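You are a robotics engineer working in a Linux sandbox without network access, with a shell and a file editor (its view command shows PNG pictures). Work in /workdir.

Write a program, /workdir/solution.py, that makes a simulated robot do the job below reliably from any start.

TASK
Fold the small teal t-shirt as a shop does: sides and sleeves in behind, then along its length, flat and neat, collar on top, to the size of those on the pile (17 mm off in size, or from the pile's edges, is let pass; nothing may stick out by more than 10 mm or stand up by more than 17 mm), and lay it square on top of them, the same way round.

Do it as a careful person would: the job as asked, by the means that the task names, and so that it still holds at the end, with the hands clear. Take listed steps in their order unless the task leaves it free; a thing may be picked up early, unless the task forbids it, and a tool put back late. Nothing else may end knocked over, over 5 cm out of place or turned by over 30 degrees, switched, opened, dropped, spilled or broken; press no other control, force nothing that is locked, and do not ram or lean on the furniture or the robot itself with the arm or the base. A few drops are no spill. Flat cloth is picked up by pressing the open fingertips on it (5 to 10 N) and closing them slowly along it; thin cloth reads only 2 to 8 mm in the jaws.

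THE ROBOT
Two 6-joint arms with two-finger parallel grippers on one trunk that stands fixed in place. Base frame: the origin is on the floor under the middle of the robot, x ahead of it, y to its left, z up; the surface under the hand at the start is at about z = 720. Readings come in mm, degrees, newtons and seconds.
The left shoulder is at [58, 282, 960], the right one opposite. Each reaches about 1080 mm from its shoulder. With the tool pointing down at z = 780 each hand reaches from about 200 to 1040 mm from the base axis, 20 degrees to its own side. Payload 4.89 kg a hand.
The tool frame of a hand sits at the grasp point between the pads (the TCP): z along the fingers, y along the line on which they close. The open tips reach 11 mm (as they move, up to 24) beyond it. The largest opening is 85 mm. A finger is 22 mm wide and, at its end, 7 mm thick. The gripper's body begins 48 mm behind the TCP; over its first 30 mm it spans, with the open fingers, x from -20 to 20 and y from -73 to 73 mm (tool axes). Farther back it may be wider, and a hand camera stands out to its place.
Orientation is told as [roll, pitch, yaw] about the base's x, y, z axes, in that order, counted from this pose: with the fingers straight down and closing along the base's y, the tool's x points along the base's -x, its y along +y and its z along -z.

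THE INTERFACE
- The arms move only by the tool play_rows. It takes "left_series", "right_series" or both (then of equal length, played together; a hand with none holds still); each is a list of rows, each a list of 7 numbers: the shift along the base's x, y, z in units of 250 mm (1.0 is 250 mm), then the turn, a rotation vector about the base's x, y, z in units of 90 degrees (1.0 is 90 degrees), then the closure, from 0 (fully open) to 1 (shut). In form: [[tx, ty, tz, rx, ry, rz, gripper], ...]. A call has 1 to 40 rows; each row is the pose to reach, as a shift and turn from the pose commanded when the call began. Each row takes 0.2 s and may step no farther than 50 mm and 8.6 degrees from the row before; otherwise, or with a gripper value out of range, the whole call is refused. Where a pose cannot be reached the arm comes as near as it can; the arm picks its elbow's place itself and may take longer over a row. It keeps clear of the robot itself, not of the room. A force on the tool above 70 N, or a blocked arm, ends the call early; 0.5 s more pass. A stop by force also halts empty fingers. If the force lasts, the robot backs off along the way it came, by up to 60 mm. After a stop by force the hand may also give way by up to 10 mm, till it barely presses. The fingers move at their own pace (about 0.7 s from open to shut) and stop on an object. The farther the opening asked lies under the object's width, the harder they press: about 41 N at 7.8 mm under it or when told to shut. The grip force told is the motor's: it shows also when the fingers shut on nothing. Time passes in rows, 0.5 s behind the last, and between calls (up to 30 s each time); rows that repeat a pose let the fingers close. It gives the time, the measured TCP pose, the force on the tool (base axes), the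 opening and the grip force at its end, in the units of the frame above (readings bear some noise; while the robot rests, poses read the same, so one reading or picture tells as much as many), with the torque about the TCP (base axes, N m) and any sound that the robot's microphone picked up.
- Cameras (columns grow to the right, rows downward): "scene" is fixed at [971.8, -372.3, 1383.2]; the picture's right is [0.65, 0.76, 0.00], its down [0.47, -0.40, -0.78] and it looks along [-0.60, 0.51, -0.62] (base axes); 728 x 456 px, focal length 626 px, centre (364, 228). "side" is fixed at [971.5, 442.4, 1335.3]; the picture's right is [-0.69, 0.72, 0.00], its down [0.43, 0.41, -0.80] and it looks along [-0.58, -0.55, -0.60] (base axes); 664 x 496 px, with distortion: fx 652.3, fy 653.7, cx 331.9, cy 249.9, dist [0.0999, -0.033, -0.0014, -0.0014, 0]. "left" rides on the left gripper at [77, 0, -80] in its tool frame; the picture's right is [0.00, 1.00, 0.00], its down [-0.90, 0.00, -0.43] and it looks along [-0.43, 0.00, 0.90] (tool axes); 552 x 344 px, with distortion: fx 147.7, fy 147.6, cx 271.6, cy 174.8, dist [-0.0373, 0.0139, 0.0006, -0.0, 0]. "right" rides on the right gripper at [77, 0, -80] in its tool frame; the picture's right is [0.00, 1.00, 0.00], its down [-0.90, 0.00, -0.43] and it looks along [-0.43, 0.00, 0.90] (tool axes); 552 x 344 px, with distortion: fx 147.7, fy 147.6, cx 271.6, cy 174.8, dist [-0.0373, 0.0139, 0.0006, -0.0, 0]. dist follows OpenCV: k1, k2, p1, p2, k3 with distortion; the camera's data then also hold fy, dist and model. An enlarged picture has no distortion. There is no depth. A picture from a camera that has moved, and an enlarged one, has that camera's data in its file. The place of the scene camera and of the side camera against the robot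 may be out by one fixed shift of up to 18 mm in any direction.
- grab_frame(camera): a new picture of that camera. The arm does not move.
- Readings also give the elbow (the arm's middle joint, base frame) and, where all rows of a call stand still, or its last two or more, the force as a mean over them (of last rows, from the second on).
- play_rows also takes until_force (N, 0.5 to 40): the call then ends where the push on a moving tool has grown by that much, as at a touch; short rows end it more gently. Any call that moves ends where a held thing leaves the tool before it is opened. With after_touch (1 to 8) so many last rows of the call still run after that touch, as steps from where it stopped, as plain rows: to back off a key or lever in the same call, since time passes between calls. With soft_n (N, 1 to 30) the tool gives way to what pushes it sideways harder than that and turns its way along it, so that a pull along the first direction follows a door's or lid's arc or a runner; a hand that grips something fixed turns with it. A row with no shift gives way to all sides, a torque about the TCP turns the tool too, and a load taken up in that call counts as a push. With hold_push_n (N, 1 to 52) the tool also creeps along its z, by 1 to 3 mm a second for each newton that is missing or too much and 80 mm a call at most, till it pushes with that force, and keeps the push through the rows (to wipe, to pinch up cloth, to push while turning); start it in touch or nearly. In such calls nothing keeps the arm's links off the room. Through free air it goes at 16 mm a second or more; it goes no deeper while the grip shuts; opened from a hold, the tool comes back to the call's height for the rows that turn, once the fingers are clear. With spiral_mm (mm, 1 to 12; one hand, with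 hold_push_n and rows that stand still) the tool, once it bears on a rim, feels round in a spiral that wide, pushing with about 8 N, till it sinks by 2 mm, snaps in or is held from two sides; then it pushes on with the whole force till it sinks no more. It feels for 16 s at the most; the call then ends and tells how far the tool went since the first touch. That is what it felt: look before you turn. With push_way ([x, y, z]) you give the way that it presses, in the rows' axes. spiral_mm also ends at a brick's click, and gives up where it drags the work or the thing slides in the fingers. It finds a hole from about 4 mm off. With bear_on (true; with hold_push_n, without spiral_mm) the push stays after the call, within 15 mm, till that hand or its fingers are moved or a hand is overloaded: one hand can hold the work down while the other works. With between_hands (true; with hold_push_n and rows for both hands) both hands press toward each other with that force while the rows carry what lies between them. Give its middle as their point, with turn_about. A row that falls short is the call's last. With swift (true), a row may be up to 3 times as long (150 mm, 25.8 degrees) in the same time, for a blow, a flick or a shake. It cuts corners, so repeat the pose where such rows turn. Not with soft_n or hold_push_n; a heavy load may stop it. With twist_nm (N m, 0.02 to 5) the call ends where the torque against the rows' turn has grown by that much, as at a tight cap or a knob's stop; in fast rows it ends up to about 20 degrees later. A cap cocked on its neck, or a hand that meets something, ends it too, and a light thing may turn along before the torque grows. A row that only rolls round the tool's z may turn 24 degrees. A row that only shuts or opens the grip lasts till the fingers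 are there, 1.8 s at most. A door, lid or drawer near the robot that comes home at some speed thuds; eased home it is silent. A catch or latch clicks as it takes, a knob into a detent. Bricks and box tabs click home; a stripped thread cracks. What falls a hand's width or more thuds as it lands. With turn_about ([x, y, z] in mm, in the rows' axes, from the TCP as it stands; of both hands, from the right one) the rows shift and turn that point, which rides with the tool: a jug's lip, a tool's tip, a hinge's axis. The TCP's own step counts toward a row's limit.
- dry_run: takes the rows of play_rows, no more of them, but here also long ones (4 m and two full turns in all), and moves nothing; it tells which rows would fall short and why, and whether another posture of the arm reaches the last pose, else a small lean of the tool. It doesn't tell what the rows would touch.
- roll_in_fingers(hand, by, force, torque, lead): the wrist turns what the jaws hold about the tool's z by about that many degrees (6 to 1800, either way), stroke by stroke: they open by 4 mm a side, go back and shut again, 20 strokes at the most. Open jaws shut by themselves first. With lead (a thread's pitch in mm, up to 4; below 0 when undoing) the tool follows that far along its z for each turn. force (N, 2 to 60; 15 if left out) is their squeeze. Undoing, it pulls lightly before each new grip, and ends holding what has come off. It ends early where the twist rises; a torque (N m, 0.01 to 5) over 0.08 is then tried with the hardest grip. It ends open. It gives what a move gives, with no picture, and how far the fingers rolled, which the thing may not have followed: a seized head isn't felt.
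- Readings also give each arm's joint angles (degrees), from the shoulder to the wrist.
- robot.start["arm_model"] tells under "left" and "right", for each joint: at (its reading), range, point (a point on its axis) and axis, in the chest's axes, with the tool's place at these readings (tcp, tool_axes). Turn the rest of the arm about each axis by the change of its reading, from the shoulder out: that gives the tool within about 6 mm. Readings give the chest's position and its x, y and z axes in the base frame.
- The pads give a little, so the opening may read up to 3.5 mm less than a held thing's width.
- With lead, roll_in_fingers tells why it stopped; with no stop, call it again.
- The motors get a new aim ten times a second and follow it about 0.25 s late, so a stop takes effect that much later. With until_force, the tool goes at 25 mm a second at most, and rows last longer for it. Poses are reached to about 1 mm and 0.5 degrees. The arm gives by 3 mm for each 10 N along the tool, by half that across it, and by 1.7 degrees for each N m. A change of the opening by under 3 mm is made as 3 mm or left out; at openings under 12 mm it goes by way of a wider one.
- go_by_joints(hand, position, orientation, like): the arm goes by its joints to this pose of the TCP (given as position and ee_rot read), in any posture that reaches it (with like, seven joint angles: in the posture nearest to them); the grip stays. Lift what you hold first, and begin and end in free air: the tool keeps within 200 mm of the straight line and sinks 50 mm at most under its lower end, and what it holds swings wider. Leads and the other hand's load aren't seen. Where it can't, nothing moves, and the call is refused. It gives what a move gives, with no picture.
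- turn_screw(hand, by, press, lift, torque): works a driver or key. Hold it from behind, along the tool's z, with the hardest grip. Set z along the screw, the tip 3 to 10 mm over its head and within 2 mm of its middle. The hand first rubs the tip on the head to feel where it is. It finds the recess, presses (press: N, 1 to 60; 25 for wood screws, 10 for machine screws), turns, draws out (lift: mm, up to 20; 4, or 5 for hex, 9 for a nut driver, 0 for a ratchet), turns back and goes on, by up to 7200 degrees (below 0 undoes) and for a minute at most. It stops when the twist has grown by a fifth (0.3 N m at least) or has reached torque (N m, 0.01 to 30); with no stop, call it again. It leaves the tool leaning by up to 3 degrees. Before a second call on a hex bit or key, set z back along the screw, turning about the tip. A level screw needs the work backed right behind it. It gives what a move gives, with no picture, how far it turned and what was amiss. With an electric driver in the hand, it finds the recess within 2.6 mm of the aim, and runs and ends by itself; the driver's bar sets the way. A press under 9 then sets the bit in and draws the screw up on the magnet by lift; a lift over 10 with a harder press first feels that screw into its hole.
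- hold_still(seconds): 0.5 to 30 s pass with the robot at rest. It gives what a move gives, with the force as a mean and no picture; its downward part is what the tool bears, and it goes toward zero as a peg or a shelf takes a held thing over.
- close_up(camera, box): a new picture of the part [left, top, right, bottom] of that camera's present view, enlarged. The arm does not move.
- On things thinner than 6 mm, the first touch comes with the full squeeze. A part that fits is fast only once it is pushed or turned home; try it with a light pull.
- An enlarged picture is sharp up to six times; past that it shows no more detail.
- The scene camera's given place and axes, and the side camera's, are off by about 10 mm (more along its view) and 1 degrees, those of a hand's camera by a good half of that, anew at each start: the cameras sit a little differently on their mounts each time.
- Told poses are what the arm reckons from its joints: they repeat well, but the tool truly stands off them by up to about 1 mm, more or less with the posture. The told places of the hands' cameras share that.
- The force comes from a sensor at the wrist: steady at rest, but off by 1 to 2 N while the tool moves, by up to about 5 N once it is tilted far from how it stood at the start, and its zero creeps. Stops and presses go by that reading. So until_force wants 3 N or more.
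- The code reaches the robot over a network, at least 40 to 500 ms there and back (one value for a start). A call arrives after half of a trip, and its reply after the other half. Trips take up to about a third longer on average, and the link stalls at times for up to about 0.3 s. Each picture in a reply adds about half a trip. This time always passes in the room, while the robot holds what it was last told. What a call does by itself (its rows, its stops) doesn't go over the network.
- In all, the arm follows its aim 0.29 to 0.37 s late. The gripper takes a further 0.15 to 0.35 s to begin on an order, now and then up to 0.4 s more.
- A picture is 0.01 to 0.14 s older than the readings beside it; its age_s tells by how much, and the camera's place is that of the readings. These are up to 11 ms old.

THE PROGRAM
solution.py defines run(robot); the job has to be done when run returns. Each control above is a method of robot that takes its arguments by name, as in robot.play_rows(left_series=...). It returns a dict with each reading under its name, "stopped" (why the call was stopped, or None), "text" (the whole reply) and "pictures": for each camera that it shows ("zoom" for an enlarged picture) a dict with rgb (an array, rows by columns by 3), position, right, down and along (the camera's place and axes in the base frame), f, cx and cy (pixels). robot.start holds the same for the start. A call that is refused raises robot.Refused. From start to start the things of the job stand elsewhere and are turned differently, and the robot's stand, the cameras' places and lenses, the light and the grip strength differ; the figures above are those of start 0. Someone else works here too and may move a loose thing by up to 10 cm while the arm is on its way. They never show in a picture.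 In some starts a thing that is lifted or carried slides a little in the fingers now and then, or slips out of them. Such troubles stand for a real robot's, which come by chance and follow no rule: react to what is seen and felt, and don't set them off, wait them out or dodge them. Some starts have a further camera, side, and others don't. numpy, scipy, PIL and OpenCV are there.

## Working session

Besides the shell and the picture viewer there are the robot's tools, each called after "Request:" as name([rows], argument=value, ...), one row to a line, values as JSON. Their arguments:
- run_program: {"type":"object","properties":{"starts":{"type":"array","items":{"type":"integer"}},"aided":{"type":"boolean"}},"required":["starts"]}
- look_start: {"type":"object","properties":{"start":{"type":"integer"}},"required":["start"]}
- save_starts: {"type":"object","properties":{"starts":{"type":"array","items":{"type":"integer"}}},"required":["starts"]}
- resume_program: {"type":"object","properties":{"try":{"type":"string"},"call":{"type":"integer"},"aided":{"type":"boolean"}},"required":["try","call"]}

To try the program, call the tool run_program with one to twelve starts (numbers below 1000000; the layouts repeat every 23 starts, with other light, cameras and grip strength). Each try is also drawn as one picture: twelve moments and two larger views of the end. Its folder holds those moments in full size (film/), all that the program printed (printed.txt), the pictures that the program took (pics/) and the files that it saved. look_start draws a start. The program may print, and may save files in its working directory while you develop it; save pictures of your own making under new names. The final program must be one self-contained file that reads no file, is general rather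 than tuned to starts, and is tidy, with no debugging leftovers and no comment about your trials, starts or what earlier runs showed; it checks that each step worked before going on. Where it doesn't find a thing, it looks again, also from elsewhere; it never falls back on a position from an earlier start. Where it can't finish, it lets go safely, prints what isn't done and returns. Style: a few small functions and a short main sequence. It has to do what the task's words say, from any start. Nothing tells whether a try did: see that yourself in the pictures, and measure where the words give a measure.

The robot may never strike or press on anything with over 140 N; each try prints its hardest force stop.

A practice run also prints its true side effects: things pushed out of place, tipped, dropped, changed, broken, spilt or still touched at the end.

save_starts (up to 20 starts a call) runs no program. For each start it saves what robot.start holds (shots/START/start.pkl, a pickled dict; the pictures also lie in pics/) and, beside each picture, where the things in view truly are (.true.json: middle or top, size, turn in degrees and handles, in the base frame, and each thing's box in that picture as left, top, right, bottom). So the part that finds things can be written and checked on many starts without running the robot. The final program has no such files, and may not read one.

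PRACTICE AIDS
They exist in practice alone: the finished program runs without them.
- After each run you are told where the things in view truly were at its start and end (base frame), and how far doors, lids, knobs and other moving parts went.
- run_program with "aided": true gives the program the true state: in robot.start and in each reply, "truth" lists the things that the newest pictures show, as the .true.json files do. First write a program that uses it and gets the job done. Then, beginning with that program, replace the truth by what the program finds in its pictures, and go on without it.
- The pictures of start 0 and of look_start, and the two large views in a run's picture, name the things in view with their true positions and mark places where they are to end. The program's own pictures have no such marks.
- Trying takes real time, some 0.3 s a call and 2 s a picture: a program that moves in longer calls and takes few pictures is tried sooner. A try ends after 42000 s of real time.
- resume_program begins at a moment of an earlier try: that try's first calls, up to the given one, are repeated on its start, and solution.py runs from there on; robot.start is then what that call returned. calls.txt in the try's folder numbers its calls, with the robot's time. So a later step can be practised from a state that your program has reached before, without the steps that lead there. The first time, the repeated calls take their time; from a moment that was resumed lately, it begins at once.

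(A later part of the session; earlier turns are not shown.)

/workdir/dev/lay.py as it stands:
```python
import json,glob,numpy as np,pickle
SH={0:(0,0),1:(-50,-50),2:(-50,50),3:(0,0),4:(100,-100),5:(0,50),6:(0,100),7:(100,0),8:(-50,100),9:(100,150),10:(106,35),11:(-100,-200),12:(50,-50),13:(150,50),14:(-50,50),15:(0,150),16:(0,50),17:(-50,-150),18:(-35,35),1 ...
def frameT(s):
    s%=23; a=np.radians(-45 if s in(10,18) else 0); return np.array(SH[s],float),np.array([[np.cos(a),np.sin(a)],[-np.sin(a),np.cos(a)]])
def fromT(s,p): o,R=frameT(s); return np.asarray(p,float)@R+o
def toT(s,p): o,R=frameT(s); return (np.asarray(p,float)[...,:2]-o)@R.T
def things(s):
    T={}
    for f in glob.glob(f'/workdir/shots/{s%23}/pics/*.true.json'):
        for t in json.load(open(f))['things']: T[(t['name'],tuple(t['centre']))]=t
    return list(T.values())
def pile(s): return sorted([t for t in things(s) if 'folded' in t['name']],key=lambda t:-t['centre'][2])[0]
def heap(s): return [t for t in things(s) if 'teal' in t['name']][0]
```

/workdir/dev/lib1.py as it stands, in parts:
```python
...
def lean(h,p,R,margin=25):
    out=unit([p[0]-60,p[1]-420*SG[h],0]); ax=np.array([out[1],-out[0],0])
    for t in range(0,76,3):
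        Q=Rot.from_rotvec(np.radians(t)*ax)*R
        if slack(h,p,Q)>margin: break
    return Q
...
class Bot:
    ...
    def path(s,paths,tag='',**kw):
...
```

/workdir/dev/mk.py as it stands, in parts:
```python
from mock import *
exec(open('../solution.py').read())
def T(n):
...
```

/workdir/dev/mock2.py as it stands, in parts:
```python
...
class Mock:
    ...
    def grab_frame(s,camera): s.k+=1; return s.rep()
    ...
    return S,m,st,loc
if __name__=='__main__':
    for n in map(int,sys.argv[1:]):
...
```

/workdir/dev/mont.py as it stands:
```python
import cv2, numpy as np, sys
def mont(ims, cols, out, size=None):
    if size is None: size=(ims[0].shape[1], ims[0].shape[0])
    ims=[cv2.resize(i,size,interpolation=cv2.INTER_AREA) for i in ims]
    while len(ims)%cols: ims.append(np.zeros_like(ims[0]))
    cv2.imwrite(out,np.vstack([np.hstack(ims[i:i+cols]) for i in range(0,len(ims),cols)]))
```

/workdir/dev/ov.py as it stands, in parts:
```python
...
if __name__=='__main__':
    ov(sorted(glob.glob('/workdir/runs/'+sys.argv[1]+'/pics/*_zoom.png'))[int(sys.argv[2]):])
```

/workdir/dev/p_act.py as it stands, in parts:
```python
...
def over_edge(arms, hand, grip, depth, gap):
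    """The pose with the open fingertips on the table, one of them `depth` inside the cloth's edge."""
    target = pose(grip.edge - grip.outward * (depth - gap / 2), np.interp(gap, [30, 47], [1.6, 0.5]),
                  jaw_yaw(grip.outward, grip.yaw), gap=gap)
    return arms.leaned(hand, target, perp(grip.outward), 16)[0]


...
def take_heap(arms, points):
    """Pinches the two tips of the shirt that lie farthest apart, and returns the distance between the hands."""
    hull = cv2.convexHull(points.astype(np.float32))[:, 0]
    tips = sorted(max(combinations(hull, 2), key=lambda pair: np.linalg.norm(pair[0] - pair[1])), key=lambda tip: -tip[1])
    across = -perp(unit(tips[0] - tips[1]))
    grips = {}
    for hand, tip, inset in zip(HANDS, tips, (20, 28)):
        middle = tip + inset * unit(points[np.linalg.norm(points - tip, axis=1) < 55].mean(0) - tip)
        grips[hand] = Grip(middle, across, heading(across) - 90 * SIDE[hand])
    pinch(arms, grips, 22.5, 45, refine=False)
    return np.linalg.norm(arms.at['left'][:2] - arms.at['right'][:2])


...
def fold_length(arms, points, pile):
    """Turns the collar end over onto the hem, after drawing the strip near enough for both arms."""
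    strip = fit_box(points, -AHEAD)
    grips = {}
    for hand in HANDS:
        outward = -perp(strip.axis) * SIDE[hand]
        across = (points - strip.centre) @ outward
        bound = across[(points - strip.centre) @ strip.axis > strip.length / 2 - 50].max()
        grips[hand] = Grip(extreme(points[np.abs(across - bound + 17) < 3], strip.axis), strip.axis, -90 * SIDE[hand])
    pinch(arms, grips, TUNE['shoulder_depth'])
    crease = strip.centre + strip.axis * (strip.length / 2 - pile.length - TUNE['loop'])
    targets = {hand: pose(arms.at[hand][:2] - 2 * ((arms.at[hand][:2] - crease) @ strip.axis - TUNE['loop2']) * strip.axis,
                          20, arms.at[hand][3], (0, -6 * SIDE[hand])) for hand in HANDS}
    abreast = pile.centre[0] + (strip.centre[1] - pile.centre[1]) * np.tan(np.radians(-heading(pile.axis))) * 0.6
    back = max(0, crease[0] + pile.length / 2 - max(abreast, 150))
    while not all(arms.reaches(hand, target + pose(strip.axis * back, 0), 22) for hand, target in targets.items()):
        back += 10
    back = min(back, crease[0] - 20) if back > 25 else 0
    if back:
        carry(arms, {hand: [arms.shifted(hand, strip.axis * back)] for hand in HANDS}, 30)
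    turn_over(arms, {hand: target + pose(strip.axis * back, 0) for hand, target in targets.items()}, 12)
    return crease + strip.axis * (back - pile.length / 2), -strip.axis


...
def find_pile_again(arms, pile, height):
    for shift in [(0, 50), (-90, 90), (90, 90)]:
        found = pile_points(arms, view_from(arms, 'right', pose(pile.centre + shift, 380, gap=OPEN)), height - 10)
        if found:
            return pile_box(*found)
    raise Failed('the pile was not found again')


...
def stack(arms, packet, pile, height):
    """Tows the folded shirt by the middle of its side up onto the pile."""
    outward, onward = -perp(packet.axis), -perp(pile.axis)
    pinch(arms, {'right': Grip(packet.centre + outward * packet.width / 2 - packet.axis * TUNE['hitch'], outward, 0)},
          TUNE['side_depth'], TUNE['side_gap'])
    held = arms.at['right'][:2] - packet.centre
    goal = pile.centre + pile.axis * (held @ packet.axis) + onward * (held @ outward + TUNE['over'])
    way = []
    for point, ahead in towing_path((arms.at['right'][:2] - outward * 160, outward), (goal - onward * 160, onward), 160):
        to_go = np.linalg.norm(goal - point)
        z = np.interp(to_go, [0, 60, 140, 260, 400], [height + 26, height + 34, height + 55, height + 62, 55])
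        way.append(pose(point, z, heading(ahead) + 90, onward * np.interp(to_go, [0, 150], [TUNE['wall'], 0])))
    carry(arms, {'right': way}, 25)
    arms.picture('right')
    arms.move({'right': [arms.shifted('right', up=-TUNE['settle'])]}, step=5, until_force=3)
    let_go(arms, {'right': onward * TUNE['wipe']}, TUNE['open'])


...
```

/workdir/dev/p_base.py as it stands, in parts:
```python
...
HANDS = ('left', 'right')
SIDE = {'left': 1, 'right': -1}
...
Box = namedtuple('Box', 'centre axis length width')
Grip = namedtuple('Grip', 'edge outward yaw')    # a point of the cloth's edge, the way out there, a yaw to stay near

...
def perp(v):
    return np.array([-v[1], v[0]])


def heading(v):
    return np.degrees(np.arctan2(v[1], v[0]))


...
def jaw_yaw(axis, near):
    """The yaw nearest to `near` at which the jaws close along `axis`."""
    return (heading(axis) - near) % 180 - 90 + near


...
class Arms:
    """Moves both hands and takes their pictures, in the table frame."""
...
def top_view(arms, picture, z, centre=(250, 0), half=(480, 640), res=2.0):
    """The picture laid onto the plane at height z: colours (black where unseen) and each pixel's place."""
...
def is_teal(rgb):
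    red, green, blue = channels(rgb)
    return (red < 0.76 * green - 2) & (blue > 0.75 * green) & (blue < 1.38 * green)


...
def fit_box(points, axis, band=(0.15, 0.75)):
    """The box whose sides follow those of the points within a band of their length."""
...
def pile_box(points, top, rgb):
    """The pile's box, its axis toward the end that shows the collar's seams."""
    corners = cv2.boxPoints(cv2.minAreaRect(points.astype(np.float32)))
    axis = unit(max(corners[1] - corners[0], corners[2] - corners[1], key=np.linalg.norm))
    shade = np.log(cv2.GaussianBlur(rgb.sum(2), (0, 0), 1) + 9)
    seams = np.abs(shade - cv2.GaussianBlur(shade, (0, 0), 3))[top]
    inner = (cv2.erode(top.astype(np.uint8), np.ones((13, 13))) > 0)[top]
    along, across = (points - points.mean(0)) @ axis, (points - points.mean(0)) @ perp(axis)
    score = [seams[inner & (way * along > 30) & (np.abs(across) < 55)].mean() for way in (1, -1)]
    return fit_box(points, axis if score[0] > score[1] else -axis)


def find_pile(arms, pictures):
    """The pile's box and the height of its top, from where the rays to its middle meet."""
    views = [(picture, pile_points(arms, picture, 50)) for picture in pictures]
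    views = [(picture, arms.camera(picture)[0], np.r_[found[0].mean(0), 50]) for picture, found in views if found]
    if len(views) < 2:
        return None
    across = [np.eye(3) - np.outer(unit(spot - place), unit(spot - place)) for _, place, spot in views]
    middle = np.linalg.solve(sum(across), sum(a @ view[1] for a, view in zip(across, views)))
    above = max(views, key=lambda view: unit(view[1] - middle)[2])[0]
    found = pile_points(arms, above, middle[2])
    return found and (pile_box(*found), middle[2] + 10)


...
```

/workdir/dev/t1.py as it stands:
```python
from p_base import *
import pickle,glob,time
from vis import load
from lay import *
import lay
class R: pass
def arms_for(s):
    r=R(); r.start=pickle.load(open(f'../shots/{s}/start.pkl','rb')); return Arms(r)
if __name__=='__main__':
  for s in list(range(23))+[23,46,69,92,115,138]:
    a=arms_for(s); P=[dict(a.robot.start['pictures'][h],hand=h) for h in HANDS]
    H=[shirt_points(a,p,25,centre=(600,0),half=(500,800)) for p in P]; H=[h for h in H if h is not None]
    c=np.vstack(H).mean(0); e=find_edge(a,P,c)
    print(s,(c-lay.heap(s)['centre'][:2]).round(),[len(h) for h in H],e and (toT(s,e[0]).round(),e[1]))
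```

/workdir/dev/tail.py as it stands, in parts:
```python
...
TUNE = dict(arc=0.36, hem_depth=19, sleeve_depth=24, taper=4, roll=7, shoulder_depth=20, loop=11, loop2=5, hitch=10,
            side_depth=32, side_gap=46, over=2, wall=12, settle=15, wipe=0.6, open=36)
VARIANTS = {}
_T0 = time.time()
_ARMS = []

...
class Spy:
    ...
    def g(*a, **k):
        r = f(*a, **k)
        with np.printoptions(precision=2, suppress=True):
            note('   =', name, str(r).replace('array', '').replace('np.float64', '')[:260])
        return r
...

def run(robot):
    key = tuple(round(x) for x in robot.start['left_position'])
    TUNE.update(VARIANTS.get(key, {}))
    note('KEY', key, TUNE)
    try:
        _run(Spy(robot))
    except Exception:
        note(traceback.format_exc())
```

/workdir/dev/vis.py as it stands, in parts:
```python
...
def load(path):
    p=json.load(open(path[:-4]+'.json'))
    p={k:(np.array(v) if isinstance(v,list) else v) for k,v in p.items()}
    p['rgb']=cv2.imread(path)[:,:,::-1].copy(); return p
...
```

```bash
cd /workdir/dev; cat t2.py; echo ----; cat t3.py; ls ../runs/013_start4/pics | tr '\n' ' '
```

```text
from t1 import *
for s in (0,4,5,6,9,10,11,13,15,17,18,20):
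    a=arms_for(s); V=[dict(load(f),hand=HANDS[i%2]) for i,f in enumerate(sorted(glob.glob(f'../runs/013_start{s}/pics/*zoom.png')))]
    c=np.array(lay.heap(s)['centre'][:2]); e=find_edge(a,V,c); a.shift_frame(*e)
    t=time.time(); calibrate(a,V); t1=time.time()-t
    e=find_edge(a,V,a.local([*c,0])[:2]); a.shift_frame(*e)
    W=lambda p:(a.turn.apply([*p,0])+a.origin)[:2]
    t=time.time(); p=find_pile(a,V); t2=time.time()-t; tp=lay.pile(s); sp=free_span(a,V)
    print(s,'%.1f %.1f'%(t1,t2),'edge',toT(s,W((0,0))).round(),a.turn.as_rotvec(degrees=True)[2].round(1),'span',[toT(s,W((0,y)))[1].round() for y in sp],
      p and ('pile',(W(p[0].centre)-tp['centre'][:2]).round(1),round(heading(p[0].axis)+a.turn.as_rotvec(degrees=True)[2]-tp['yaw']-90,1),round(p[0].length),round(p[0].width),round(p[1])))
----
from t1 import *
from mont import mont
ims=[]
for s in (5,9,15,0,20,13):
    a=arms_for(s); V=[dict(load(f),hand=HANDS[i%2]) for i,f in enumerate(sorted(glob.glob(f'../runs/013_start{s}/pics/*zoom.png')))]
    c=np.array(lay.heap(s)['centre'][:2]); e=find_edge(a,V,c); a.shift_frame(*e)
    for p in (V[4],V[7]):
        rgb,grid=top_view(a,p,10,(250,0),(225,500)); shade = np.log(cv2.GaussianBlur(rgb.sum(2), (0, 0), 1) + 30); g=np.hypot(*np.gradient(shade))
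        ims+= [rgb[::-1,::-1,::-1].astype(np.uint8),np.dstack([g>.06,g>.09,g>.13])[::-1,::-1].astype(np.uint8)*255]
mont(ims,4,'v.png')
000_left.json 000_left.png 000_right.json 000_right.png 000_scene.json 000_scene.png 000_side.json 000_side.png 002_zoom.json 002_zoom.png 003_left.json 003_left.png 004_zoom.json 004_zoom.png 005_right.json 005_right.png 008_zoom.json 008_zoom.png 009_left.json 009_left.png 010_zoom.json 010_zoom.png 011_right.json 011_right.png 014_zoom.json 014_zoom.png 015_zoom.json 015_zoom.png 017_zoom.json 017_zoom.png 018_zoom.json 018_zoom.png 
```

```bash
cd /workdir/dev; sed -i 's/sp=free_span(a,V)/sp=[left_bound(a,V[:8:2],200)]/' t2.py; python3 t2.py
```

```text
0 3.4 1.0 edge [431.  25.] 0.0 span [np.float64(399.0)] ('pile', array([-2.5, -1.3]), np.float64(0.9), 226, 183, 55)
4 3.5 1.0 edge [428.  13.] 0.0 span [np.float64(413.0)] ('pile', array([-4.8,  0. ]), np.float64(1.0), 220, 175, 59)
5 3.0 0.8 edge [430. -28.] 0.5 span [np.float64(398.0)] None
6 3.3 0.8 edge [430.   9.] 0.0 span [np.float64(417.0)] ('pile', array([-2. ,  1.1]), np.float64(0.4), 225, 181, 55)
9 3.6 0.9 edge [424. 104.] -0.5 span [np.float64(420.0)] None
10 3.3 1.0 edge [428.  65.] -44.5 span [np.float64(419.0)] ('pile', array([-2.7, -0.1]), np.float64(0.8), 224, 181, 58)
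11 2.7 1.0 edge [431.  49.] 0.5 span [np.float64(401.0)] ('pile', array([-3.4, -1.5]), np.float64(0.9), 224, 181, 58)
13 2.8 0.8 edge [427.  41.] 0.0 span [np.float64(403.0)] None
15 2.6 1.0 edge [430.  -6.] 0.5 span [np.float64(402.0)] ('pile', array([-0.5, -3. ]), np.float64(0.8), 224, 182, 58)
17 3.4 1.0 edge [432.  36.] 0.0 span [np.float64(398.0)] ('pile', array([-2.9,  0.7]), np.float64(0.8), 225, 181, 57)
18 2.9 0.7 edge [429.  22.] -45.0 span [np.float64(406.0)] None
20 3.4 1.0 edge [430.  13.] 0.5 span [np.float64(415.0)] ('pile', array([-3.5,  0.8]), np.float64(0.4), 223, 180, 60)
```

```bash
cd /workdir/dev; python3 - <<'E'
s=open('p_base.py').read()
s=s.replace("""Grip = namedtuple('Grip', 'edge outward yaw')    # a point of the cloth's edge, the way out there, a yaw to stay near""",
"""# A point of the cloth's edge, the way out of the cloth there, a yaw to stay near, and the fingers' lean.
Grip = namedtuple('Grip', 'edge outward yaw lean', defaults=[(0, 0)])""")
s=s.replace("""    return fit_box(points, axis if score[0] > score[1] else -axis)""",
"""    box = fit_box(points, axis if score[0] > score[1] else -axis)
    return box._replace(length=box.length + 5, width=box.width + 8)     # the rounded rim lies in shade""")
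s=s.replace("middle[2] + 10)","middle[2] + 14)")
open('p_base.py','w').write(s)
s=open('p_act.py').read()
s=s.replace("jaw_yaw(grip.outward, grip.yaw), gap=gap)","jaw_yaw(grip.outward, grip.yaw), grip.lean, gap)")
s=s.replace("heading(across) - 90 * SIDE[hand])","heading(across) - 90 * SIDE[hand], perp(across) * -8 * SIDE[hand])")
s=s.replace("strip.axis), strip.axis, -90 * SIDE[hand])","strip.axis), strip.axis, -90 * SIDE[hand], -6 * outward)")
s=s.replace("back = min(back, crease[0] - 20) if back > 25 else 0","back = min(back, crease[0] - 20, arms.at['left'][0] - arms.base['left'][0] - 280) if back > 25 else 0")
s=s.replace("height - 10)","height - 14)")
s=s.replace("onward * (held @ outward + TUNE['over'])","onward * (packet.width / 2 - TUNE['side_depth'] + TUNE['over'])")
s=s.replace("[height + 26, height + 34,","[height + 18, height + 30,")
open('p_act.py','w').write(s)
s=open('tail.py').read()
s=s.replace("over=2, wall=12,","over=12, wall=16,")
s=s.replace("VARIANTS = {}","""VARIANTS = {}
exec(open('/workdir/dev/variants.py').read()) if False else None
#VARIANTS#""").replace("exec(open('/workdir/dev/variants.py').read()) if False else None\n","")
s=s.replace("key = tuple(round(x) for x in robot.start['left_position'])","key = tuple(round(x) for h in HANDS for x in robot.start[h + '_position'])")
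s=s.replace("def run(robot):","""def _shot():
    r = _ARMS[0].robot
    r.grab_frame(camera='side' if 'side' in r.start['pictures'] else 'scene')


_can = Arms.can_move


def _spy_can(s, ways):
    if s.at['left'][2] > 400 and getattr(s, 'shot', None) is not s.reading:
        s.shot = s.reading
        _shot()
    return _can(s, ways)


Arms.can_move = _spy_can


def run(robot):""")
open('tail.py','w').write(s)
E
cat > mk.sh <<'E'
#!/bin/bash
cd /workdir/dev; python3 - <<'P'
import pickle,os
V={}
if os.path.exists('variants.py'): exec(open('variants.py').read())
K={}
for n,v in V.items():
    s=pickle.load(open(f'/workdir/shots/{n}/start.pkl','rb')); k=tuple(round(x) for h in('left','right') for x in s[h+'_position']); assert k not in K,n; K[k]=v
open('../solution.py','w').write(open('p_base.py').read()+open('p_act.py').read()+open('tail.py').read().replace('#VARIANTS#','VARIANTS = %r'%K))
P
python3 -m py_compile ../solution.py && echo built
E
cat > variants.py <<'E'
V={0:{},1:dict(taper=0),2:dict(taper=8),3:dict(arc=.28),4:dict(arc=.45),5:dict(sleeve_depth=32),6:dict(side_depth=26,side_gap=40),7:dict(open=22),
   9:dict(wipe=1.2),11:dict(taper=8,arc=.28),13:dict(taper=0,arc=.45),15:dict(side_depth=38,side_gap=54)}
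E
./mk.sh; python3 mock2.py 0 1 2 3 4 5 6 7 9 11 13 15 12 2>&1 | cut -c1-230
```

```text
built
== 0 t 148 calls 95 origin [430.  93.] packet [233. 207.] 
== 1 t 146 calls 101 origin [430. 121.] packet [233. 202.] 
== 2 t 146 calls 100 origin [430.  80.] packet [233. 212.] 
== 3 t 148 calls 95 origin [430.  79.] packet [233. 207.] 
== 4 t 149 calls 95 origin [430. 134.] packet [233. 207.] 
   43 turn_by_hem>view_from {'arms53': (14, 10), 'arms54': (12, 11)}
   45 turn_by_hem>pinch {'arms44': (17, 1)}
== 5 t 148 calls 94 origin [430. 134.] packet [233. 207.] 
== 6 t 150 calls 95 origin [430. 134.] packet [233. 207.] 
== 7 t 151 calls 95 origin [430. 134.] packet [233. 207.] 
== 9 t 155 calls 95 origin [430. 110.] packet [233. 207.] 
   92 <module>>stack {'wall right 2': (18, 3)}
   93 stack>let_go {'wall right 2': (4, 3)}
   94 look>view_from {'wall right 2': (4, 0)}
== 11 t 143 calls 107 origin [430. 134.] packet [233. 212.] 
== 13 t 154 calls 95 origin [430. 134.] packet [233. 202.] 
== 15 t 153 calls 95 origin [430. 134.] packet [233. 207.] 
   15 open_up>take_heap>pinch {'arms43': (4, 17)}
   18 hang_and_lay {'arms43': (18, 4)}
   90 stack {'wall right 1': (9, 23)}
   92 <module>>stack {'wall right 1': (10, 0)}
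   93 stack>let_go {'wall right 1': (0, 2)}
== 12 t 150 calls 95 origin [430. 107.] packet [233. 207.] 
   43 turn_by_hem>view_from {'arms53': (17, 10), 'arms54': (16, 11)}
```

Request:
run_program(starts=[0,1,2,3,4,5,6,7,9,11,13,15], aided=true)

```text
start 0: the program ran to its end; ended at 220 s after 104 calls; force stops 0; side effects: none; picture: runs/014_start0/film.png
truly, at the start (base frame, mm): small teal t-shirt middle [700.0, 25.0, 746.0], its own corners (two of the hem, then the upper outer ends) [[716.0, 13.0, 721.0], [699.0, 78.0, 721.0], [688.0, 119.0, 725.0], [743.0, -65.0, 721.0]], the middle of its top edge [732.0, 135.0, 721.0], 24% lying open; folded t-shirt middle [754.0, -290.0, 772.0], turned -97.0 degrees; folded t-shirt middle [752.0, -295.0, 751.0], turned -96.0 degrees; folded t-shirt middle [757.0, -303.0, 730.0], turned -99.0 degrees; walnut peg middle [700.0, 424.0, 737.0], turned -90.0 degrees; raised panel middle [505.0, 475.0, 729.0], turned -90.0 degrees; raised panel middle [597.0, 475.0, 729.0], turned -90.0 degrees; walnut peg middle [700.0, 470.0, 737.0], turned -90.0 degrees; walnut peg middle [750.0, 424.0, 737.0], turned -90.0 degrees; peg holder middle [725.0, 470.0, 729.0], turned -90.0 degrees; walnut peg middle [750.0, 470.0, 737.0], turned -90.0 degrees; walnut peg middle [700.0, 516.0, 737.0], turned -90.0 degrees
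truly, at the end (base frame, mm): small teal t-shirt middle [755.0, -147.0, 751.0], its own corners (two of the hem, then the upper outer ends) [[769.0, 13.0, 725.0], [814.0, -209.0, 727.0], [712.0, -363.0, 783.0], [823.0, -127.0, 721.0]], the middle of its top edge [857.0, -198.0, 726.0], 39% lying open; walnut peg middle [700.0, 424.0, 737.0], turned -90.0 degrees; walnut peg middle [700.0, 470.0, 737.0], turned -90.0 degrees; walnut peg middle [750.0, 424.0, 737.0], turned -90.0 degrees; walnut peg middle [750.0, 470.0, 737.0], turned -90.0 degrees; walnut peg middle [700.0, 516.0, 737.0], turned -90.0 degrees; peg holder middle [725.0, 470.0, 729.0], turned -90.0 degrees; walnut peg middle [750.0, 516.0, 737.0], turned -90.0 degrees; raised panel middle [597.0, 475.0, 729.0], turned -90.0 degrees; folded t-shirt middle [753.0, -304.0, 772.0], turned -95.0 degrees; folded t-shirt middle [752.0, -295.0, 751.0], turned -96.0 degrees; raised panel middle [505.0, 475.0, 729.0], turned -90.0 degrees; folded t-shirt middle [757.0, -303.0, 730.0], turned -99.0 degrees

start 1: the program ran to its end; ended at 204 s after 107 calls; force stops 1, the hardest at 97 N; side effects: kt pile was pushed out of place; picture: runs/014_start1/film.png
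truly, at the start (base frame, mm): small teal t-shirt middle [669.0, -50.0, 746.0], its own corners (two of the hem, then the upper outer ends) [[687.0, -54.0, 721.0], [645.0, -2.0, 721.0], [618.0, 31.0, 725.0], [744.0, -113.0, 721.0]], the middle of its top edge [652.0, 64.0, 721.0], 24% lying open; folded t-shirt middle [555.0, -304.0, 772.0], turned -93.0 degrees; folded t-shirt middle [553.0, -306.0, 751.0], turned -92.0 degrees; folded t-shirt middle [559.0, -314.0, 730.0], turned -95.0 degrees; walnut peg middle [700.0, 374.0, 737.0], turned -90.0 degrees; walnut peg middle [650.0, 374.0, 737.0], turned -90.0 degrees; walnut peg middle [700.0, 420.0, 737.0], turned -90.0 degrees; walnut peg middle [650.0, 420.0, 737.0], turned -90.0 degrees; peg holder middle [675.0, 420.0, 729.0], turned -90.0 degrees; walnut peg middle [700.0, 466.0, 737.0], turned -90.0 degrees; walnut peg middle [650.0, 466.0, 737.0], turned -90.0 degrees; raised panel middle [547.0, 425.0, 729.0], turned -90.0 degrees; raised panel middle [455.0, 425.0, 729.0], turned -90.0 degrees
truly, at the end (base frame, mm): small teal t-shirt middle [517.0, -272.0, 775.0], its own corners (two of the hem, then the upper outer ends) [[460.0, -112.0, 737.0], [601.0, -263.0, 733.0], [530.0, -276.0, 787.0], [570.0, -210.0, 734.0]], the middle of its top edge [586.0, -317.0, 785.0], 29% lying open; walnut peg middle [650.0, 374.0, 737.0], turned -90.0 degrees; walnut peg middle [650.0, 420.0, 737.0], turned -90.0 degrees; walnut peg middle [700.0, 374.0, 737.0], turned -90.0 degrees; walnut peg middle [700.0, 420.0, 737.0], turned -90.0 degrees; walnut peg middle [650.0, 466.0, 737.0], turned -90.0 degrees; peg holder middle [675.0, 420.0, 729.0], turned -90.0 degrees; walnut peg middle [700.0, 466.0,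 737.0], turned -90.0 degrees; raised panel middle [547.0, 425.0, 729.0], turned -90.0 degrees; folded t-shirt middle [566.0, -356.0, 772.0], turned -72.0 degrees; raised panel middle [455.0, 425.0, 729.0], turned -90.0 degrees; folded t-shirt middle [551.0, -341.0, 751.0], turned -90.0 degrees; folded t-shirt middle [560.0, -375.0, 730.0], turned -90.0 degrees

start 2: the program ran to its end; ended at 208 s after 107 calls; force stops 0; side effects: none; picture: runs/014_start2/film.png
truly, at the start (base frame, mm): small teal t-shirt middle [647.0, 36.0, 746.0], its own corners (two of the hem, then the upper outer ends) [[662.0, 24.0, 721.0], [649.0, 90.0, 721.0], [641.0, 131.0, 725.0], [685.0, -55.0, 721.0]], the middle of its top edge [686.0, 145.0, 721.0], 24% lying open; walnut peg middle [700.0, 474.0, 737.0], turned -90.0 degrees; walnut peg middle [650.0, 474.0, 737.0], turned -90.0 degrees; folded t-shirt middle [594.0, -243.0, 772.0], turned -88.0 degrees; walnut peg middle [700.0, 520.0, 737.0], turned -90.0 degrees; walnut peg middle [650.0, 520.0, 737.0], turned -90.0 degrees; folded t-shirt middle [595.0, -241.0, 751.0], turned -87.0 degrees; peg holder middle [675.0, 520.0, 729.0], turned -90.0 degrees; walnut peg middle [700.0, 566.0, 737.0], turned -90.0 degrees; walnut peg middle [650.0, 566.0, 737.0], turned -90.0 degrees; folded t-shirt middle [601.0, -248.0, 730.0], turned -89.0 degrees; raised panel middle [547.0, 525.0, 729.0], turned -90.0 degrees; raised panel middle [455.0, 525.0, 729.0], turned -90.0 degrees
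truly, at the end (base frame, mm): small teal t-shirt middle [542.0, -234.0, 777.0], its own corners (two of the hem, then the upper outer ends) [[427.0, -149.0, 727.0], [601.0, -216.0, 784.0], [571.0, -288.0, 783.0], [601.0, -183.0, 771.0]], the middle of its top edge [625.0, -141.0, 745.0], 30% lying open; walnut peg middle [650.0, 474.0, 737.0], turned -90.0 degrees; walnut peg middle [650.0, 520.0, 737.0], turned -90.0 degrees; walnut peg middle [700.0, 474.0, 737.0], turned -90.0 degrees; walnut peg middle [700.0, 520.0, 737.0], turned -90.0 degrees; walnut peg middle [650.0, 566.0, 737.0], turned -90.0 degrees; peg holder middle [675.0, 520.0, 729.0], turned -90.0 degrees; walnut peg middle [700.0, 566.0, 737.0], turned -90.0 degrees; raised panel middle [547.0, 525.0, 729.0], turned -90.0 degrees; folded t-shirt middle [610.0, -292.0, 772.0], turned -71.0 degrees; folded t-shirt middle [595.0, -241.0, 751.0], turned -87.0 degrees; raised panel middle [455.0, 525.0, 729.0], turned -90.0 degrees; folded t-shirt middle [601.0, -248.0, 730.0], turned -89.0 degrees

start 3: the program ran to its end; ended at 218 s after 108 calls; force stops 0; side effects: none; picture: runs/014_start3/film.png
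truly, at the start (base frame, mm): small teal t-shirt middle [656.0, 61.0, 746.0], its own corners (two of the hem, then the upper outer ends) [[673.0, 55.0, 721.0], [638.0, 112.0, 721.0], [616.0, 147.0, 725.0], [723.0, -11.0, 721.0]], the middle of its top edge [653.0, 176.0, 721.0], 24% lying open; folded t-shirt middle [639.0, -298.0, 772.0], turned -94.0 degrees; folded t-shirt middle [638.0, -300.0, 751.0], turned -93.0 degrees; folded t-shirt middle [643.0, -308.0, 730.0], turned -96.0 degrees; raised panel middle [505.0, 475.0, 729.0], turned -90.0 degrees; raised panel middle [597.0, 475.0, 729.0], turned -90.0 degrees; walnut peg middle [700.0, 424.0, 737.0], turned -90.0 degrees; walnut peg middle [700.0, 470.0, 737.0], turned -90.0 degrees; walnut peg middle [750.0, 424.0, 737.0], turned -90.0 degrees; walnut peg middle [700.0, 516.0, 737.0], turned -90.0 degrees; peg holder middle [725.0, 470.0, 729.0], turned -90.0 degrees; walnut peg middle [750.0, 470.0, 737.0], turned -90.0 degrees; walnut peg middle [750.0, 516.0, 737.0], turned -90.0 degrees
truly, at the end (base frame, mm): small teal t-shirt middle [606.0, -272.0, 781.0], its own corners (two of the hem, then the upper outer ends) [[477.0, -127.0, 723.0], [679.0, -205.0, 755.0], [612.0, -401.0, 784.0], [629.0, -192.0, 739.0]], the middle of its top edge [726.0, -284.0, 784.0], 37% lying open; walnut peg middle [700.0, 424.0, 737.0], turned -90.0 degrees; walnut peg middle [750.0, 424.0, 737.0], turned -90.0 degrees; walnut peg middle [700.0, 470.0, 737.0], turned -90.0 degrees; walnut peg middle [750.0, 470.0, 737.0], turned -90.0 degrees; walnut peg middle [700.0, 516.0, 737.0], turned -90.0 degrees; peg holder middle [725.0, 470.0, 729.0], turned -90.0 degrees; walnut peg middle [750.0, 516.0,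 737.0], turned -90.0 degrees; raised panel middle [597.0, 475.0, 729.0], turned -90.0 degrees; folded t-shirt middle [642.0, -323.0, 772.0], turned -86.0 degrees; folded t-shirt middle [638.0, -301.0, 751.0], turned -93.0 degrees; raised panel middle [505.0, 475.0, 729.0], turned -90.0 degrees; folded t-shirt middle [643.0, -308.0, 730.0], turned -96.0 degrees

start 4: the program ran to its end; ended at 241 s after 103 calls; force stops 0; side effects: none; picture: runs/014_start4/film.png
truly, at the start (base frame, mm): small teal t-shirt middle [733.0, -87.0, 746.0], its own corners (two of the hem, then the upper outer ends) [[749.0, -97.0, 721.0], [727.0, -34.0, 721.0], [712.0, 6.0, 725.0], [784.0, -172.0, 721.0]], the middle of its top edge [755.0, 26.0, 721.0], 24% lying open; folded t-shirt middle [757.0, -342.0, 772.0], turned -96.0 degrees; folded t-shirt middle [755.0, -346.0, 751.0], turned -95.0 degrees; folded t-shirt middle [761.0, -354.0, 730.0], turned -97.0 degrees; raised panel middle [605.0, 375.0, 729.0], turned -90.0 degrees; raised panel middle [697.0, 375.0, 729.0], turned -90.0 degrees; walnut peg middle [800.0, 324.0, 737.0], turned -90.0 degrees; walnut peg middle [800.0, 370.0, 737.0], turned -90.0 degrees; walnut peg middle [850.0, 324.0, 737.0], turned -90.0 degrees; peg holder middle [825.0, 370.0, 729.0], turned -90.0 degrees; walnut peg middle [800.0, 416.0, 737.0], turned -90.0 degrees; walnut peg middle [850.0, 370.0, 737.0], turned -90.0 degrees; walnut peg middle [850.0, 416.0, 737.0], turned -90.0 degrees
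truly, at the end (base frame, mm): small teal t-shirt middle [710.0, -306.0, 764.0], its own corners (two of the hem, then the upper outer ends) [[549.0, -252.0, 722.0], [749.0, -276.0, 724.0], [785.0, -296.0, 736.0], [746.0, -220.0, 721.0]], the middle of its top edge [808.0, -253.0, 730.0], 28% lying open; walnut peg middle [800.0, 370.0, 737.0], turned -90.0 degrees; walnut peg middle [800.0, 324.0, 737.0], turned -90.0 degrees; walnut peg middle [800.0, 416.0, 737.0], turned -90.0 degrees; walnut peg middle [850.0, 370.0, 737.0], turned -90.0 degrees; walnut peg middle [850.0, 324.0, 737.0], turned -90.0 degrees; walnut peg middle [850.0, 416.0, 737.0], turned -90.0 degrees; peg holder middle [825.0, 370.0, 729.0], turned -90.0 degrees; raised panel middle [697.0, 375.0, 729.0], turned -90.0 degrees; folded t-shirt middle [755.0, -418.0, 772.0], turned -75.0 degrees; raised panel middle [605.0, 375.0, 729.0], turned -90.0 degrees; folded t-shirt middle [751.0, -397.0, 751.0], turned -79.0 degrees; folded t-shirt middle [759.0, -398.0, 730.0], turned -83.0 degrees

start 5: the program ran to its end; ended at 231 s after 99 calls; force stops 0; side effects: none; picture: runs/014_start5/film.png
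truly, at the start (base frame, mm): small teal t-shirt middle [641.0, 24.0, 746.0], its own corners (two of the hem, then the upper outer ends) [[658.0, 16.0, 721.0], [629.0, 77.0, 721.0], [611.0, 114.0, 725.0], [700.0, -55.0, 721.0]], the middle of its top edge [651.0, 139.0, 721.0], 24% lying open; folded t-shirt middle [769.0, -194.0, 772.0], turned -107.0 degrees; walnut peg middle [700.0, 474.0, 737.0], turned -90.0 degrees; folded t-shirt middle [766.0, -197.0, 751.0], turned -106.0 degrees; walnut peg middle [750.0, 474.0, 737.0], turned -90.0 degrees; walnut peg middle [700.0, 520.0, 737.0], turned -90.0 degrees; folded t-shirt middle [770.0, -202.0, 730.0], turned -108.0 degrees; raised panel middle [597.0, 525.0, 729.0], turned -90.0 degrees; walnut peg middle [750.0, 520.0, 737.0], turned -90.0 degrees; peg holder middle [725.0, 520.0, 729.0], turned -90.0 degrees; raised panel middle [505.0, 525.0, 729.0], turned -90.0 degrees; walnut peg middle [700.0, 566.0, 737.0], turned -90.0 degrees; walnut peg middle [750.0, 566.0, 737.0], turned -90.0 degrees
truly, at the end (base frame, mm): small teal t-shirt middle [775.0, -168.0, 784.0], its own corners (two of the hem, then the upper outer ends) [[890.0, -63.0, 731.0], [774.0, -317.0, 783.0], [675.0, -230.0, 819.0], [819.0, -174.0, 800.0]], the middle of its top edge [878.0, -240.0, 784.0], 35% lying open; walnut peg middle [700.0, 520.0, 737.0], turned -90.0 degrees; walnut peg middle [700.0, 474.0, 737.0], turned -90.0 degrees; walnut peg middle [700.0, 566.0, 737.0], turned -90.0 degrees; walnut peg middle [750.0, 520.0, 737.0], turned -90.0 degrees; walnut peg middle [750.0, 474.0, 737.0], turned -90.0 degrees; walnut peg middle [750.0, 566.0, 737.0], turned -90.0 degrees; peg holder middle [725.0, 520.0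, 729.0], turned -90.0 degrees; raised panel middle [597.0, 525.0, 729.0], turned -90.0 degrees; folded t-shirt middle [775.0, -223.0, 772.0], turned -106.0 degrees; folded t-shirt middle [777.0, -199.0, 751.0], turned -109.0 degrees; raised panel middle [505.0, 525.0, 729.0], turned -90.0 degrees; folded t-shirt middle [780.0, -205.0, 730.0], turned -111.0 degrees

start 6: the program ran to its end; ended at 216 s after 105 calls; force stops 0; side effects: none; picture: runs/014_start6/film.png
truly, at the start (base frame, mm): small teal t-shirt middle [717.0, 109.0, 746.0], its own corners (two of the hem, then the upper outer ends) [[735.0, 104.0, 721.0], [698.0, 159.0, 721.0], [675.0, 194.0, 725.0], [787.0, 39.0, 721.0]], the middle of its top edge [711.0, 224.0, 721.0], 24% lying open; folded t-shirt middle [756.0, -104.0, 772.0], turned -94.0 degrees; folded t-shirt middle [755.0, -106.0, 751.0], turned -93.0 degrees; folded t-shirt middle [760.0, -114.0, 730.0], turned -95.0 degrees; raised panel middle [505.0, 575.0, 729.0], turned -90.0 degrees; walnut peg middle [700.0, 524.0, 737.0], turned -90.0 degrees; raised panel middle [597.0, 575.0, 729.0], turned -90.0 degrees; walnut peg middle [750.0, 524.0, 737.0], turned -90.0 degrees; walnut peg middle [700.0, 570.0, 737.0], turned -90.0 degrees; peg holder middle [725.0, 570.0, 729.0], turned -90.0 degrees; walnut peg middle [750.0, 570.0, 737.0], turned -90.0 degrees; walnut peg middle [700.0, 616.0, 737.0], turned -90.0 degrees
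truly, at the end (base frame, mm): small teal t-shirt middle [758.0, -13.0, 762.0], its own corners (two of the hem, then the upper outer ends) [[760.0, 58.0, 722.0], [780.0, -176.0, 800.0], [811.0, 22.0, 721.0], [838.0, 6.0, 725.0]], the middle of its top edge [881.0, 52.0, 722.0], 33% lying open; walnut peg middle [700.0, 570.0, 737.0], turned -90.0 degrees; walnut peg middle [700.0, 524.0, 737.0], turned -90.0 degrees; walnut peg middle [700.0, 616.0, 737.0], turned -90.0 degrees; walnut peg middle [750.0, 570.0, 737.0], turned -90.0 degrees; walnut peg middle [750.0, 524.0, 737.0], turned -90.0 degrees; walnut peg middle [750.0, 616.0, 737.0], turned -90.0 degrees; peg holder middle [725.0, 570.0, 729.0], turned -90.0 degrees; raised panel middle [597.0, 575.0, 729.0], turned -90.0 degrees; folded t-shirt middle [757.0, -121.0, 772.0], turned -92.0 degrees; folded t-shirt middle [755.0, -107.0, 751.0], turned -93.0 degrees; raised panel middle [505.0, 575.0, 729.0], turned -90.0 degrees; folded t-shirt middle [760.0, -114.0, 730.0], turned -95.0 degrees

start 7: the program ran to its end; ended at 206 s after 103 calls; force stops 0; side effects: none; picture: runs/014_start7/film.png
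truly, at the start (base frame, mm): small teal t-shirt middle [811.0, 45.0, 746.0], its own corners (two of the hem, then the upper outer ends) [[828.0, 36.0, 721.0], [802.0, 98.0, 721.0], [785.0, 137.0, 725.0], [866.0, -37.0, 721.0]], the middle of its top edge [827.0, 159.0, 721.0], 24% lying open; folded t-shirt middle [842.0, -223.0, 772.0], turned -81.0 degrees; folded t-shirt middle [842.0, -218.0, 751.0], turned -80.0 degrees; folded t-shirt middle [849.0, -222.0, 730.0], turned -83.0 degrees; walnut peg middle [800.0, 424.0, 737.0], turned -90.0 degrees; raised panel middle [697.0, 475.0, 729.0], turned -90.0 degrees; raised panel middle [605.0, 475.0, 729.0], turned -90.0 degrees; walnut peg middle [800.0, 470.0, 737.0], turned -90.0 degrees; walnut peg middle [850.0, 424.0, 737.0], turned -90.0 degrees; walnut peg middle [800.0, 516.0, 737.0], turned -90.0 degrees; peg holder middle [825.0, 470.0, 729.0], turned -90.0 degrees; walnut peg middle [850.0, 470.0, 737.0], turned -90.0 degrees; walnut peg middle [850.0, 516.0, 737.0], turned -90.0 degrees
truly, at the end (base frame, mm): small teal t-shirt middle [841.0, -161.0, 771.0], its own corners (two of the hem, then the upper outer ends) [[857.0, 33.0, 732.0], [817.0, -140.0, 722.0], [898.0, -205.0, 783.0], [883.0, -22.0, 726.0]], the middle of its top edge [944.0, -253.0, 784.0], 38% lying open; walnut peg middle [800.0, 470.0, 737.0], turned -90.0 degrees; walnut peg middle [800.0, 424.0, 737.0], turned -90.0 degrees; walnut peg middle [800.0, 516.0, 737.0], turned -90.0 degrees; walnut peg middle [850.0, 470.0, 737.0], turned -90.0 degrees; walnut peg middle [850.0, 424.0, 737.0], turned -90.0 degrees; walnut peg middle [850.0, 516.0, 737.0], turned -90.0 degrees; peg holder middle [825.0, 470.0, 729.0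], turned -90.0 degrees; raised panel middle [697.0, 475.0, 729.0], turned -90.0 degrees; folded t-shirt middle [845.0, -235.0, 772.0], turned -81.0 degrees; folded t-shirt middle [842.0, -218.0, 751.0], turned -80.0 degrees; raised panel middle [605.0, 475.0, 729.0], turned -90.0 degrees; folded t-shirt middle [849.0, -222.0, 730.0], turned -83.0 degrees

start 9: the program ran to its end; ended at 104 s after 51 calls; force stops 0; side effects: kt tee is still touched; picture: runs/014_start9/film.png
truly, at the start (base frame, mm): small teal t-shirt middle [805.0, 252.0, 746.0], its own corners (two of the hem, then the upper outer ends) [[819.0, 239.0, 721.0], [811.0, 306.0, 721.0], [805.0, 347.0, 725.0], [836.0, 158.0, 721.0]], the middle of its top edge [851.0, 358.0, 721.0], 24% lying open; raised panel middle [605.0, 625.0, 729.0], turned -90.0 degrees; folded t-shirt middle [824.0, -130.0, 772.0], turned -79.0 degrees; raised panel middle [697.0, 625.0, 729.0], turned -90.0 degrees; folded t-shirt middle [824.0, -125.0, 751.0], turned -78.0 degrees; walnut peg middle [800.0, 574.0, 737.0], turned -90.0 degrees; folded t-shirt middle [831.0, -130.0, 730.0], turned -81.0 degrees; walnut peg middle [800.0, 620.0, 737.0], turned -90.0 degrees
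truly, at the end (base frame, mm): small teal t-shirt middle [831.0, 81.0, 794.0], its own corners (two of the hem, then the upper outer ends) [[847.0, 131.0, 777.0], [876.0, 41.0, 1044.0], [950.0, 182.0, 733.0], [687.0, -5.0, 721.0]], the middle of its top edge [828.0, 186.0, 722.0], 28% lying open; folded t-shirt middle [824.0, -130.0, 772.0], turned -79.0 degrees; folded t-shirt middle [824.0, -125.0, 751.0], turned -78.0 degrees; folded t-shirt middle [831.0, -130.0, 730.0], turned -81.0 degrees

start 11: the program ran to its end; ended at 203 s after 104 calls; force stops 0; side effects: none; picture: runs/014_start11/film.png
truly, at the start (base frame, mm): small teal t-shirt middle [598.0, -149.0, 746.0], its own corners (two of the hem, then the upper outer ends) [[612.0, -162.0, 721.0], [604.0, -95.0, 721.0], [599.0, -54.0, 725.0], [628.0, -243.0, 721.0]], the middle of its top edge [645.0, -43.0, 721.0], 24% lying open; folded t-shirt middle [663.0, -503.0, 772.0], turned -95.0 degrees; folded t-shirt middle [662.0, -506.0, 751.0], turned -94.0 degrees; walnut peg middle [600.0, 224.0, 737.0], turned -90.0 degrees; folded t-shirt middle [667.0, -514.0, 730.0], turned -97.0 degrees; walnut peg middle [650.0, 224.0, 737.0], turned -90.0 degrees; walnut peg middle [600.0, 270.0, 737.0], turned -90.0 degrees; walnut peg middle [650.0, 270.0, 737.0], turned -90.0 degrees; raised panel middle [497.0, 275.0, 729.0], turned -90.0 degrees; peg holder middle [625.0, 270.0, 729.0], turned -90.0 degrees; walnut peg middle [600.0, 316.0, 737.0], turned -90.0 degrees; walnut peg middle [650.0, 316.0, 737.0], turned -90.0 degrees; raised panel middle [405.0, 275.0, 729.0], turned -90.0 degrees
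truly, at the end (base frame, mm): small teal t-shirt middle [651.0, -447.0, 785.0], its own corners (two of the hem, then the upper outer ends) [[737.0, -342.0, 722.0], [644.0, -619.0, 791.0], [593.0, -471.0, 798.0], [683.0, -417.0, 796.0]], the middle of its top edge [734.0, -416.0, 769.0], 29% lying open; walnut peg middle [600.0, 270.0, 737.0], turned -90.0 degrees; walnut peg middle [600.0, 224.0, 737.0], turned -90.0 degrees; walnut peg middle [600.0, 316.0, 737.0], turned -90.0 degrees; walnut peg middle [650.0, 270.0, 737.0], turned -90.0 degrees; walnut peg middle [650.0, 224.0, 737.0], turned -90.0 degrees; walnut peg middle [650.0, 316.0, 737.0], turned -90.0 degrees; peg holder middle [625.0, 270.0, 729.0], turned -90.0 degrees; raised panel middle [497.0, 275.0, 729.0], turned -90.0 degrees; folded t-shirt middle [666.0, -524.0, 772.0], turned -91.0 degrees; folded t-shirt middle [662.0, -506.0, 751.0], turned -94.0 degrees; raised panel middle [405.0, 275.0, 729.0], turned -90.0 degrees; folded t-shirt middle [667.0, -514.0, 730.0], turned -97.0 degrees

start 13: the program ran to its end; ended at 201 s after 103 calls; force stops 0; side effects: none; picture: runs/014_start13/film.png
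truly, at the start (base frame, mm): small teal t-shirt middle [784.0, 91.0, 746.0], its own corners (two of the hem, then the upper outer ends) [[801.0, 82.0, 721.0], [775.0, 144.0, 721.0], [758.0, 182.0, 725.0], [840.0, 9.0, 721.0]], the middle of its top edge [799.0, 205.0, 721.0], 24% lying open; raised panel middle [655.0, 525.0, 729.0], turned -90.0 degrees; raised panel middle [747.0, 525.0, 729.0], turned -90.0 degrees; walnut peg middle [850.0, 474.0, 737.0], turned -90.0 degrees; walnut peg middle [850.0, 520.0, 737.0], turned -90.0 degrees; walnut peg middle [900.0, 474.0, 737.0], turned -90.0 degrees; peg holder middle [875.0, 520.0, 729.0], turned -90.0 degrees; walnut peg middle [850.0, 566.0, 737.0], turned -90.0 degrees; walnut peg middle [900.0, 520.0, 737.0], turned -90.0 degrees; folded t-shirt middle [807.0, -228.0, 772.0], turned -59.0 degrees; folded t-shirt middle [805.0, -233.0, 751.0], turned -58.0 degrees; folded t-shirt middle [814.0, -235.0, 730.0], turned -61.0 degrees
truly, at the end (base frame, mm): small teal t-shirt middle [727.0, -235.0, 760.0], its own corners (two of the hem, then the upper outer ends) [[545.0, -228.0, 631.0], [599.0, -349.0, 722.0], [811.0, -335.0, 773.0], [750.0, -127.0, 721.0]], the middle of its top edge [857.0, -141.0, 785.0], 48% lying open; walnut peg middle [850.0, 520.0, 737.0], turned -90.0 degrees; walnut peg middle [850.0, 474.0, 737.0], turned -90.0 degrees; walnut peg middle [850.0, 566.0, 737.0], turned -90.0 degrees; walnut peg middle [900.0, 520.0, 737.0], turned -90.0 degrees; walnut peg middle [900.0, 474.0, 737.0], turned -90.0 degrees; walnut peg middle [900.0, 566.0, 737.0], turned -90.0 degrees; peg holder middle [875.0, 520.0, 729.0], turned -90.0 degrees; raised panel middle [747.0, 525.0,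 729.0], turned -90.0 degrees; folded t-shirt middle [807.0, -228.0, 772.0], turned -59.0 degrees; folded t-shirt middle [805.0, -233.0, 751.0], turned -58.0 degrees; raised panel middle [655.0, 525.0, 729.0], turned -90.0 degrees; folded t-shirt middle [814.0, -235.0, 730.0], turned -61.0 degrees

start 15: the program ran to its end; ended at 218 s after 103 calls; force stops 0; side effects: none; picture: runs/014_start15/film.png
truly, at the start (base frame, mm): small teal t-shirt middle [719.0, 147.0, 746.0], its own corners (two of the hem, then the upper outer ends) [[738.0, 148.0, 721.0], [683.0, 187.0, 721.0], [649.0, 211.0, 725.0], [810.0, 107.0, 721.0]], the middle of its top edge [672.0, 252.0, 721.0], 24% lying open; folded t-shirt middle [707.0, -79.0, 772.0], turned -57.0 degrees; folded t-shirt middle [704.0, -84.0, 751.0], turned -56.0 degrees; folded t-shirt middle [713.0, -86.0, 730.0], turned -59.0 degrees; raised panel middle [505.0, 625.0, 729.0], turned -90.0 degrees; walnut peg middle [700.0, 574.0, 737.0], turned -90.0 degrees; raised panel middle [597.0, 625.0, 729.0], turned -90.0 degrees; walnut peg middle [750.0, 574.0, 737.0], turned -90.0 degrees; walnut peg middle [700.0, 620.0, 737.0], turned -90.0 degrees; peg holder middle [725.0, 620.0, 729.0], turned -90.0 degrees; walnut peg middle [750.0, 620.0, 737.0], turned -90.0 degrees; walnut peg middle [700.0, 666.0, 737.0], turned -90.0 degrees
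truly, at the end (base frame, mm): small teal t-shirt middle [666.0, -104.0, 786.0], its own corners (two of the hem, then the upper outer ends) [[501.0, -122.0, 724.0], [692.0, -42.0, 790.0], [688.0, -166.0, 783.0], [654.0, -28.0, 769.0]], the middle of its top edge [693.0, 8.0, 808.0], 29% lying open; walnut peg middle [700.0, 620.0, 737.0], turned -90.0 degrees; walnut peg middle [700.0, 574.0, 737.0], turned -90.0 degrees; walnut peg middle [700.0, 666.0, 737.0], turned -90.0 degrees; walnut peg middle [750.0, 620.0, 737.0], turned -90.0 degrees; walnut peg middle [750.0, 574.0, 737.0], turned -90.0 degrees; walnut peg middle [750.0, 666.0, 737.0], turned -90.0 degrees; peg holder middle [725.0, 620.0, 729.0], turned -90.0 degrees; raised panel middle [597.0, 625.0, 729.0], turned -90.0 degrees; folded t-shirt middle [729.0, -93.0, 772.0], turned -48.0 degrees; folded t-shirt middle [705.0, -85.0, 751.0], turned -56.0 degrees; raised panel middle [505.0, 625.0, 729.0], turned -90.0 degrees; folded t-shirt middle [713.0, -86.0, 730.0], turned -59.0 degrees
```

```bash
cd /workdir/dev; cat > lk.py <<'E'
import sys,re,glob,json,os
from p_base import *
from vis import load
from mont import mont
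import pickle
def arms_of(d):
    L=open(d+'/log.txt').read(); o,ang,m=json.loads(re.findall(r'FRAME (.*)',L)[-1])
    a=Arms.__new__(Arms); a.origin=np.array(o); a.turn=Rotation.from_euler('z',ang,degrees=True); a.mount={h:np.array(v) for h,v in m.items()}
    return a,L
def pics(d,pat='look>view_from'):
    a,L=arms_of(d); Z=sorted(glob.glob(d+'/pics/*_zoom.png')); C=re.findall(r'^(\d+) close_up (\w+) (.*)$',L,re.M)
    assert len(Z)==len(C),(len(Z),len(C))
    return a,[(int(n),who,f,h) for (n,h,who),f in zip(C,Z) if re.search(pat,who)]
def tile(a,f,h,centre=(220,0),half=(300,300),res=2,z=6,label='',step=100):
    rgb,grid=top_view(a,dict(load(f),hand=h),z,centre,half,res); g=rgb[is_teal(rgb)]
    im=np.clip(rgb*(150/np.percentile(g[:,1],70) if len(g)>50 else 1),0,255).astype(np.uint8)
    if step:
        im[np.abs((grid[:,0,0]+res/2)%step)<res,::6]=255; im[::6,np.abs((grid[0,:,1]+res/2)%step)<res]=255
    im=im[::-1,::-1,::-1].copy(); cv2.putText(im,label,(2,im.shape[0]-4),0,.4,(0,255,255)); return im
if __name__=='__main__':
    run=sys.argv[1]; idx=[int(i) for i in sys.argv[2].split(',')]; res=float(sys.argv[3]); cols=int(sys.argv[4]); S=sys.argv[5:] or sorted([d.split('start')[1] for d in glob.glob(f'../runs/{run}_start*')],key=int)
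    ims=[]
    for s in S:
        a,P=pics(f'../runs/{run}_start{s}')
        for i in idx:
            ims.append(tile(a,P[i][2],P[i][3],res=res,label=f's{s} #{P[i][0]}') if -len(P)<=i<len(P) else np.zeros((10,10,3),np.uint8))
    mont(ims,cols,'v.png',(int(600/res),)*2)
E
python3 lk.py 014 1,2,3,4,5,6 2.6 6 0 1 2 3 4 5; cp v.png v2.png;  python3 lk.py 014 1,2,3,4,5,6 2.6 6 6 7 9 11 13 15
```

```text
(no output)
```

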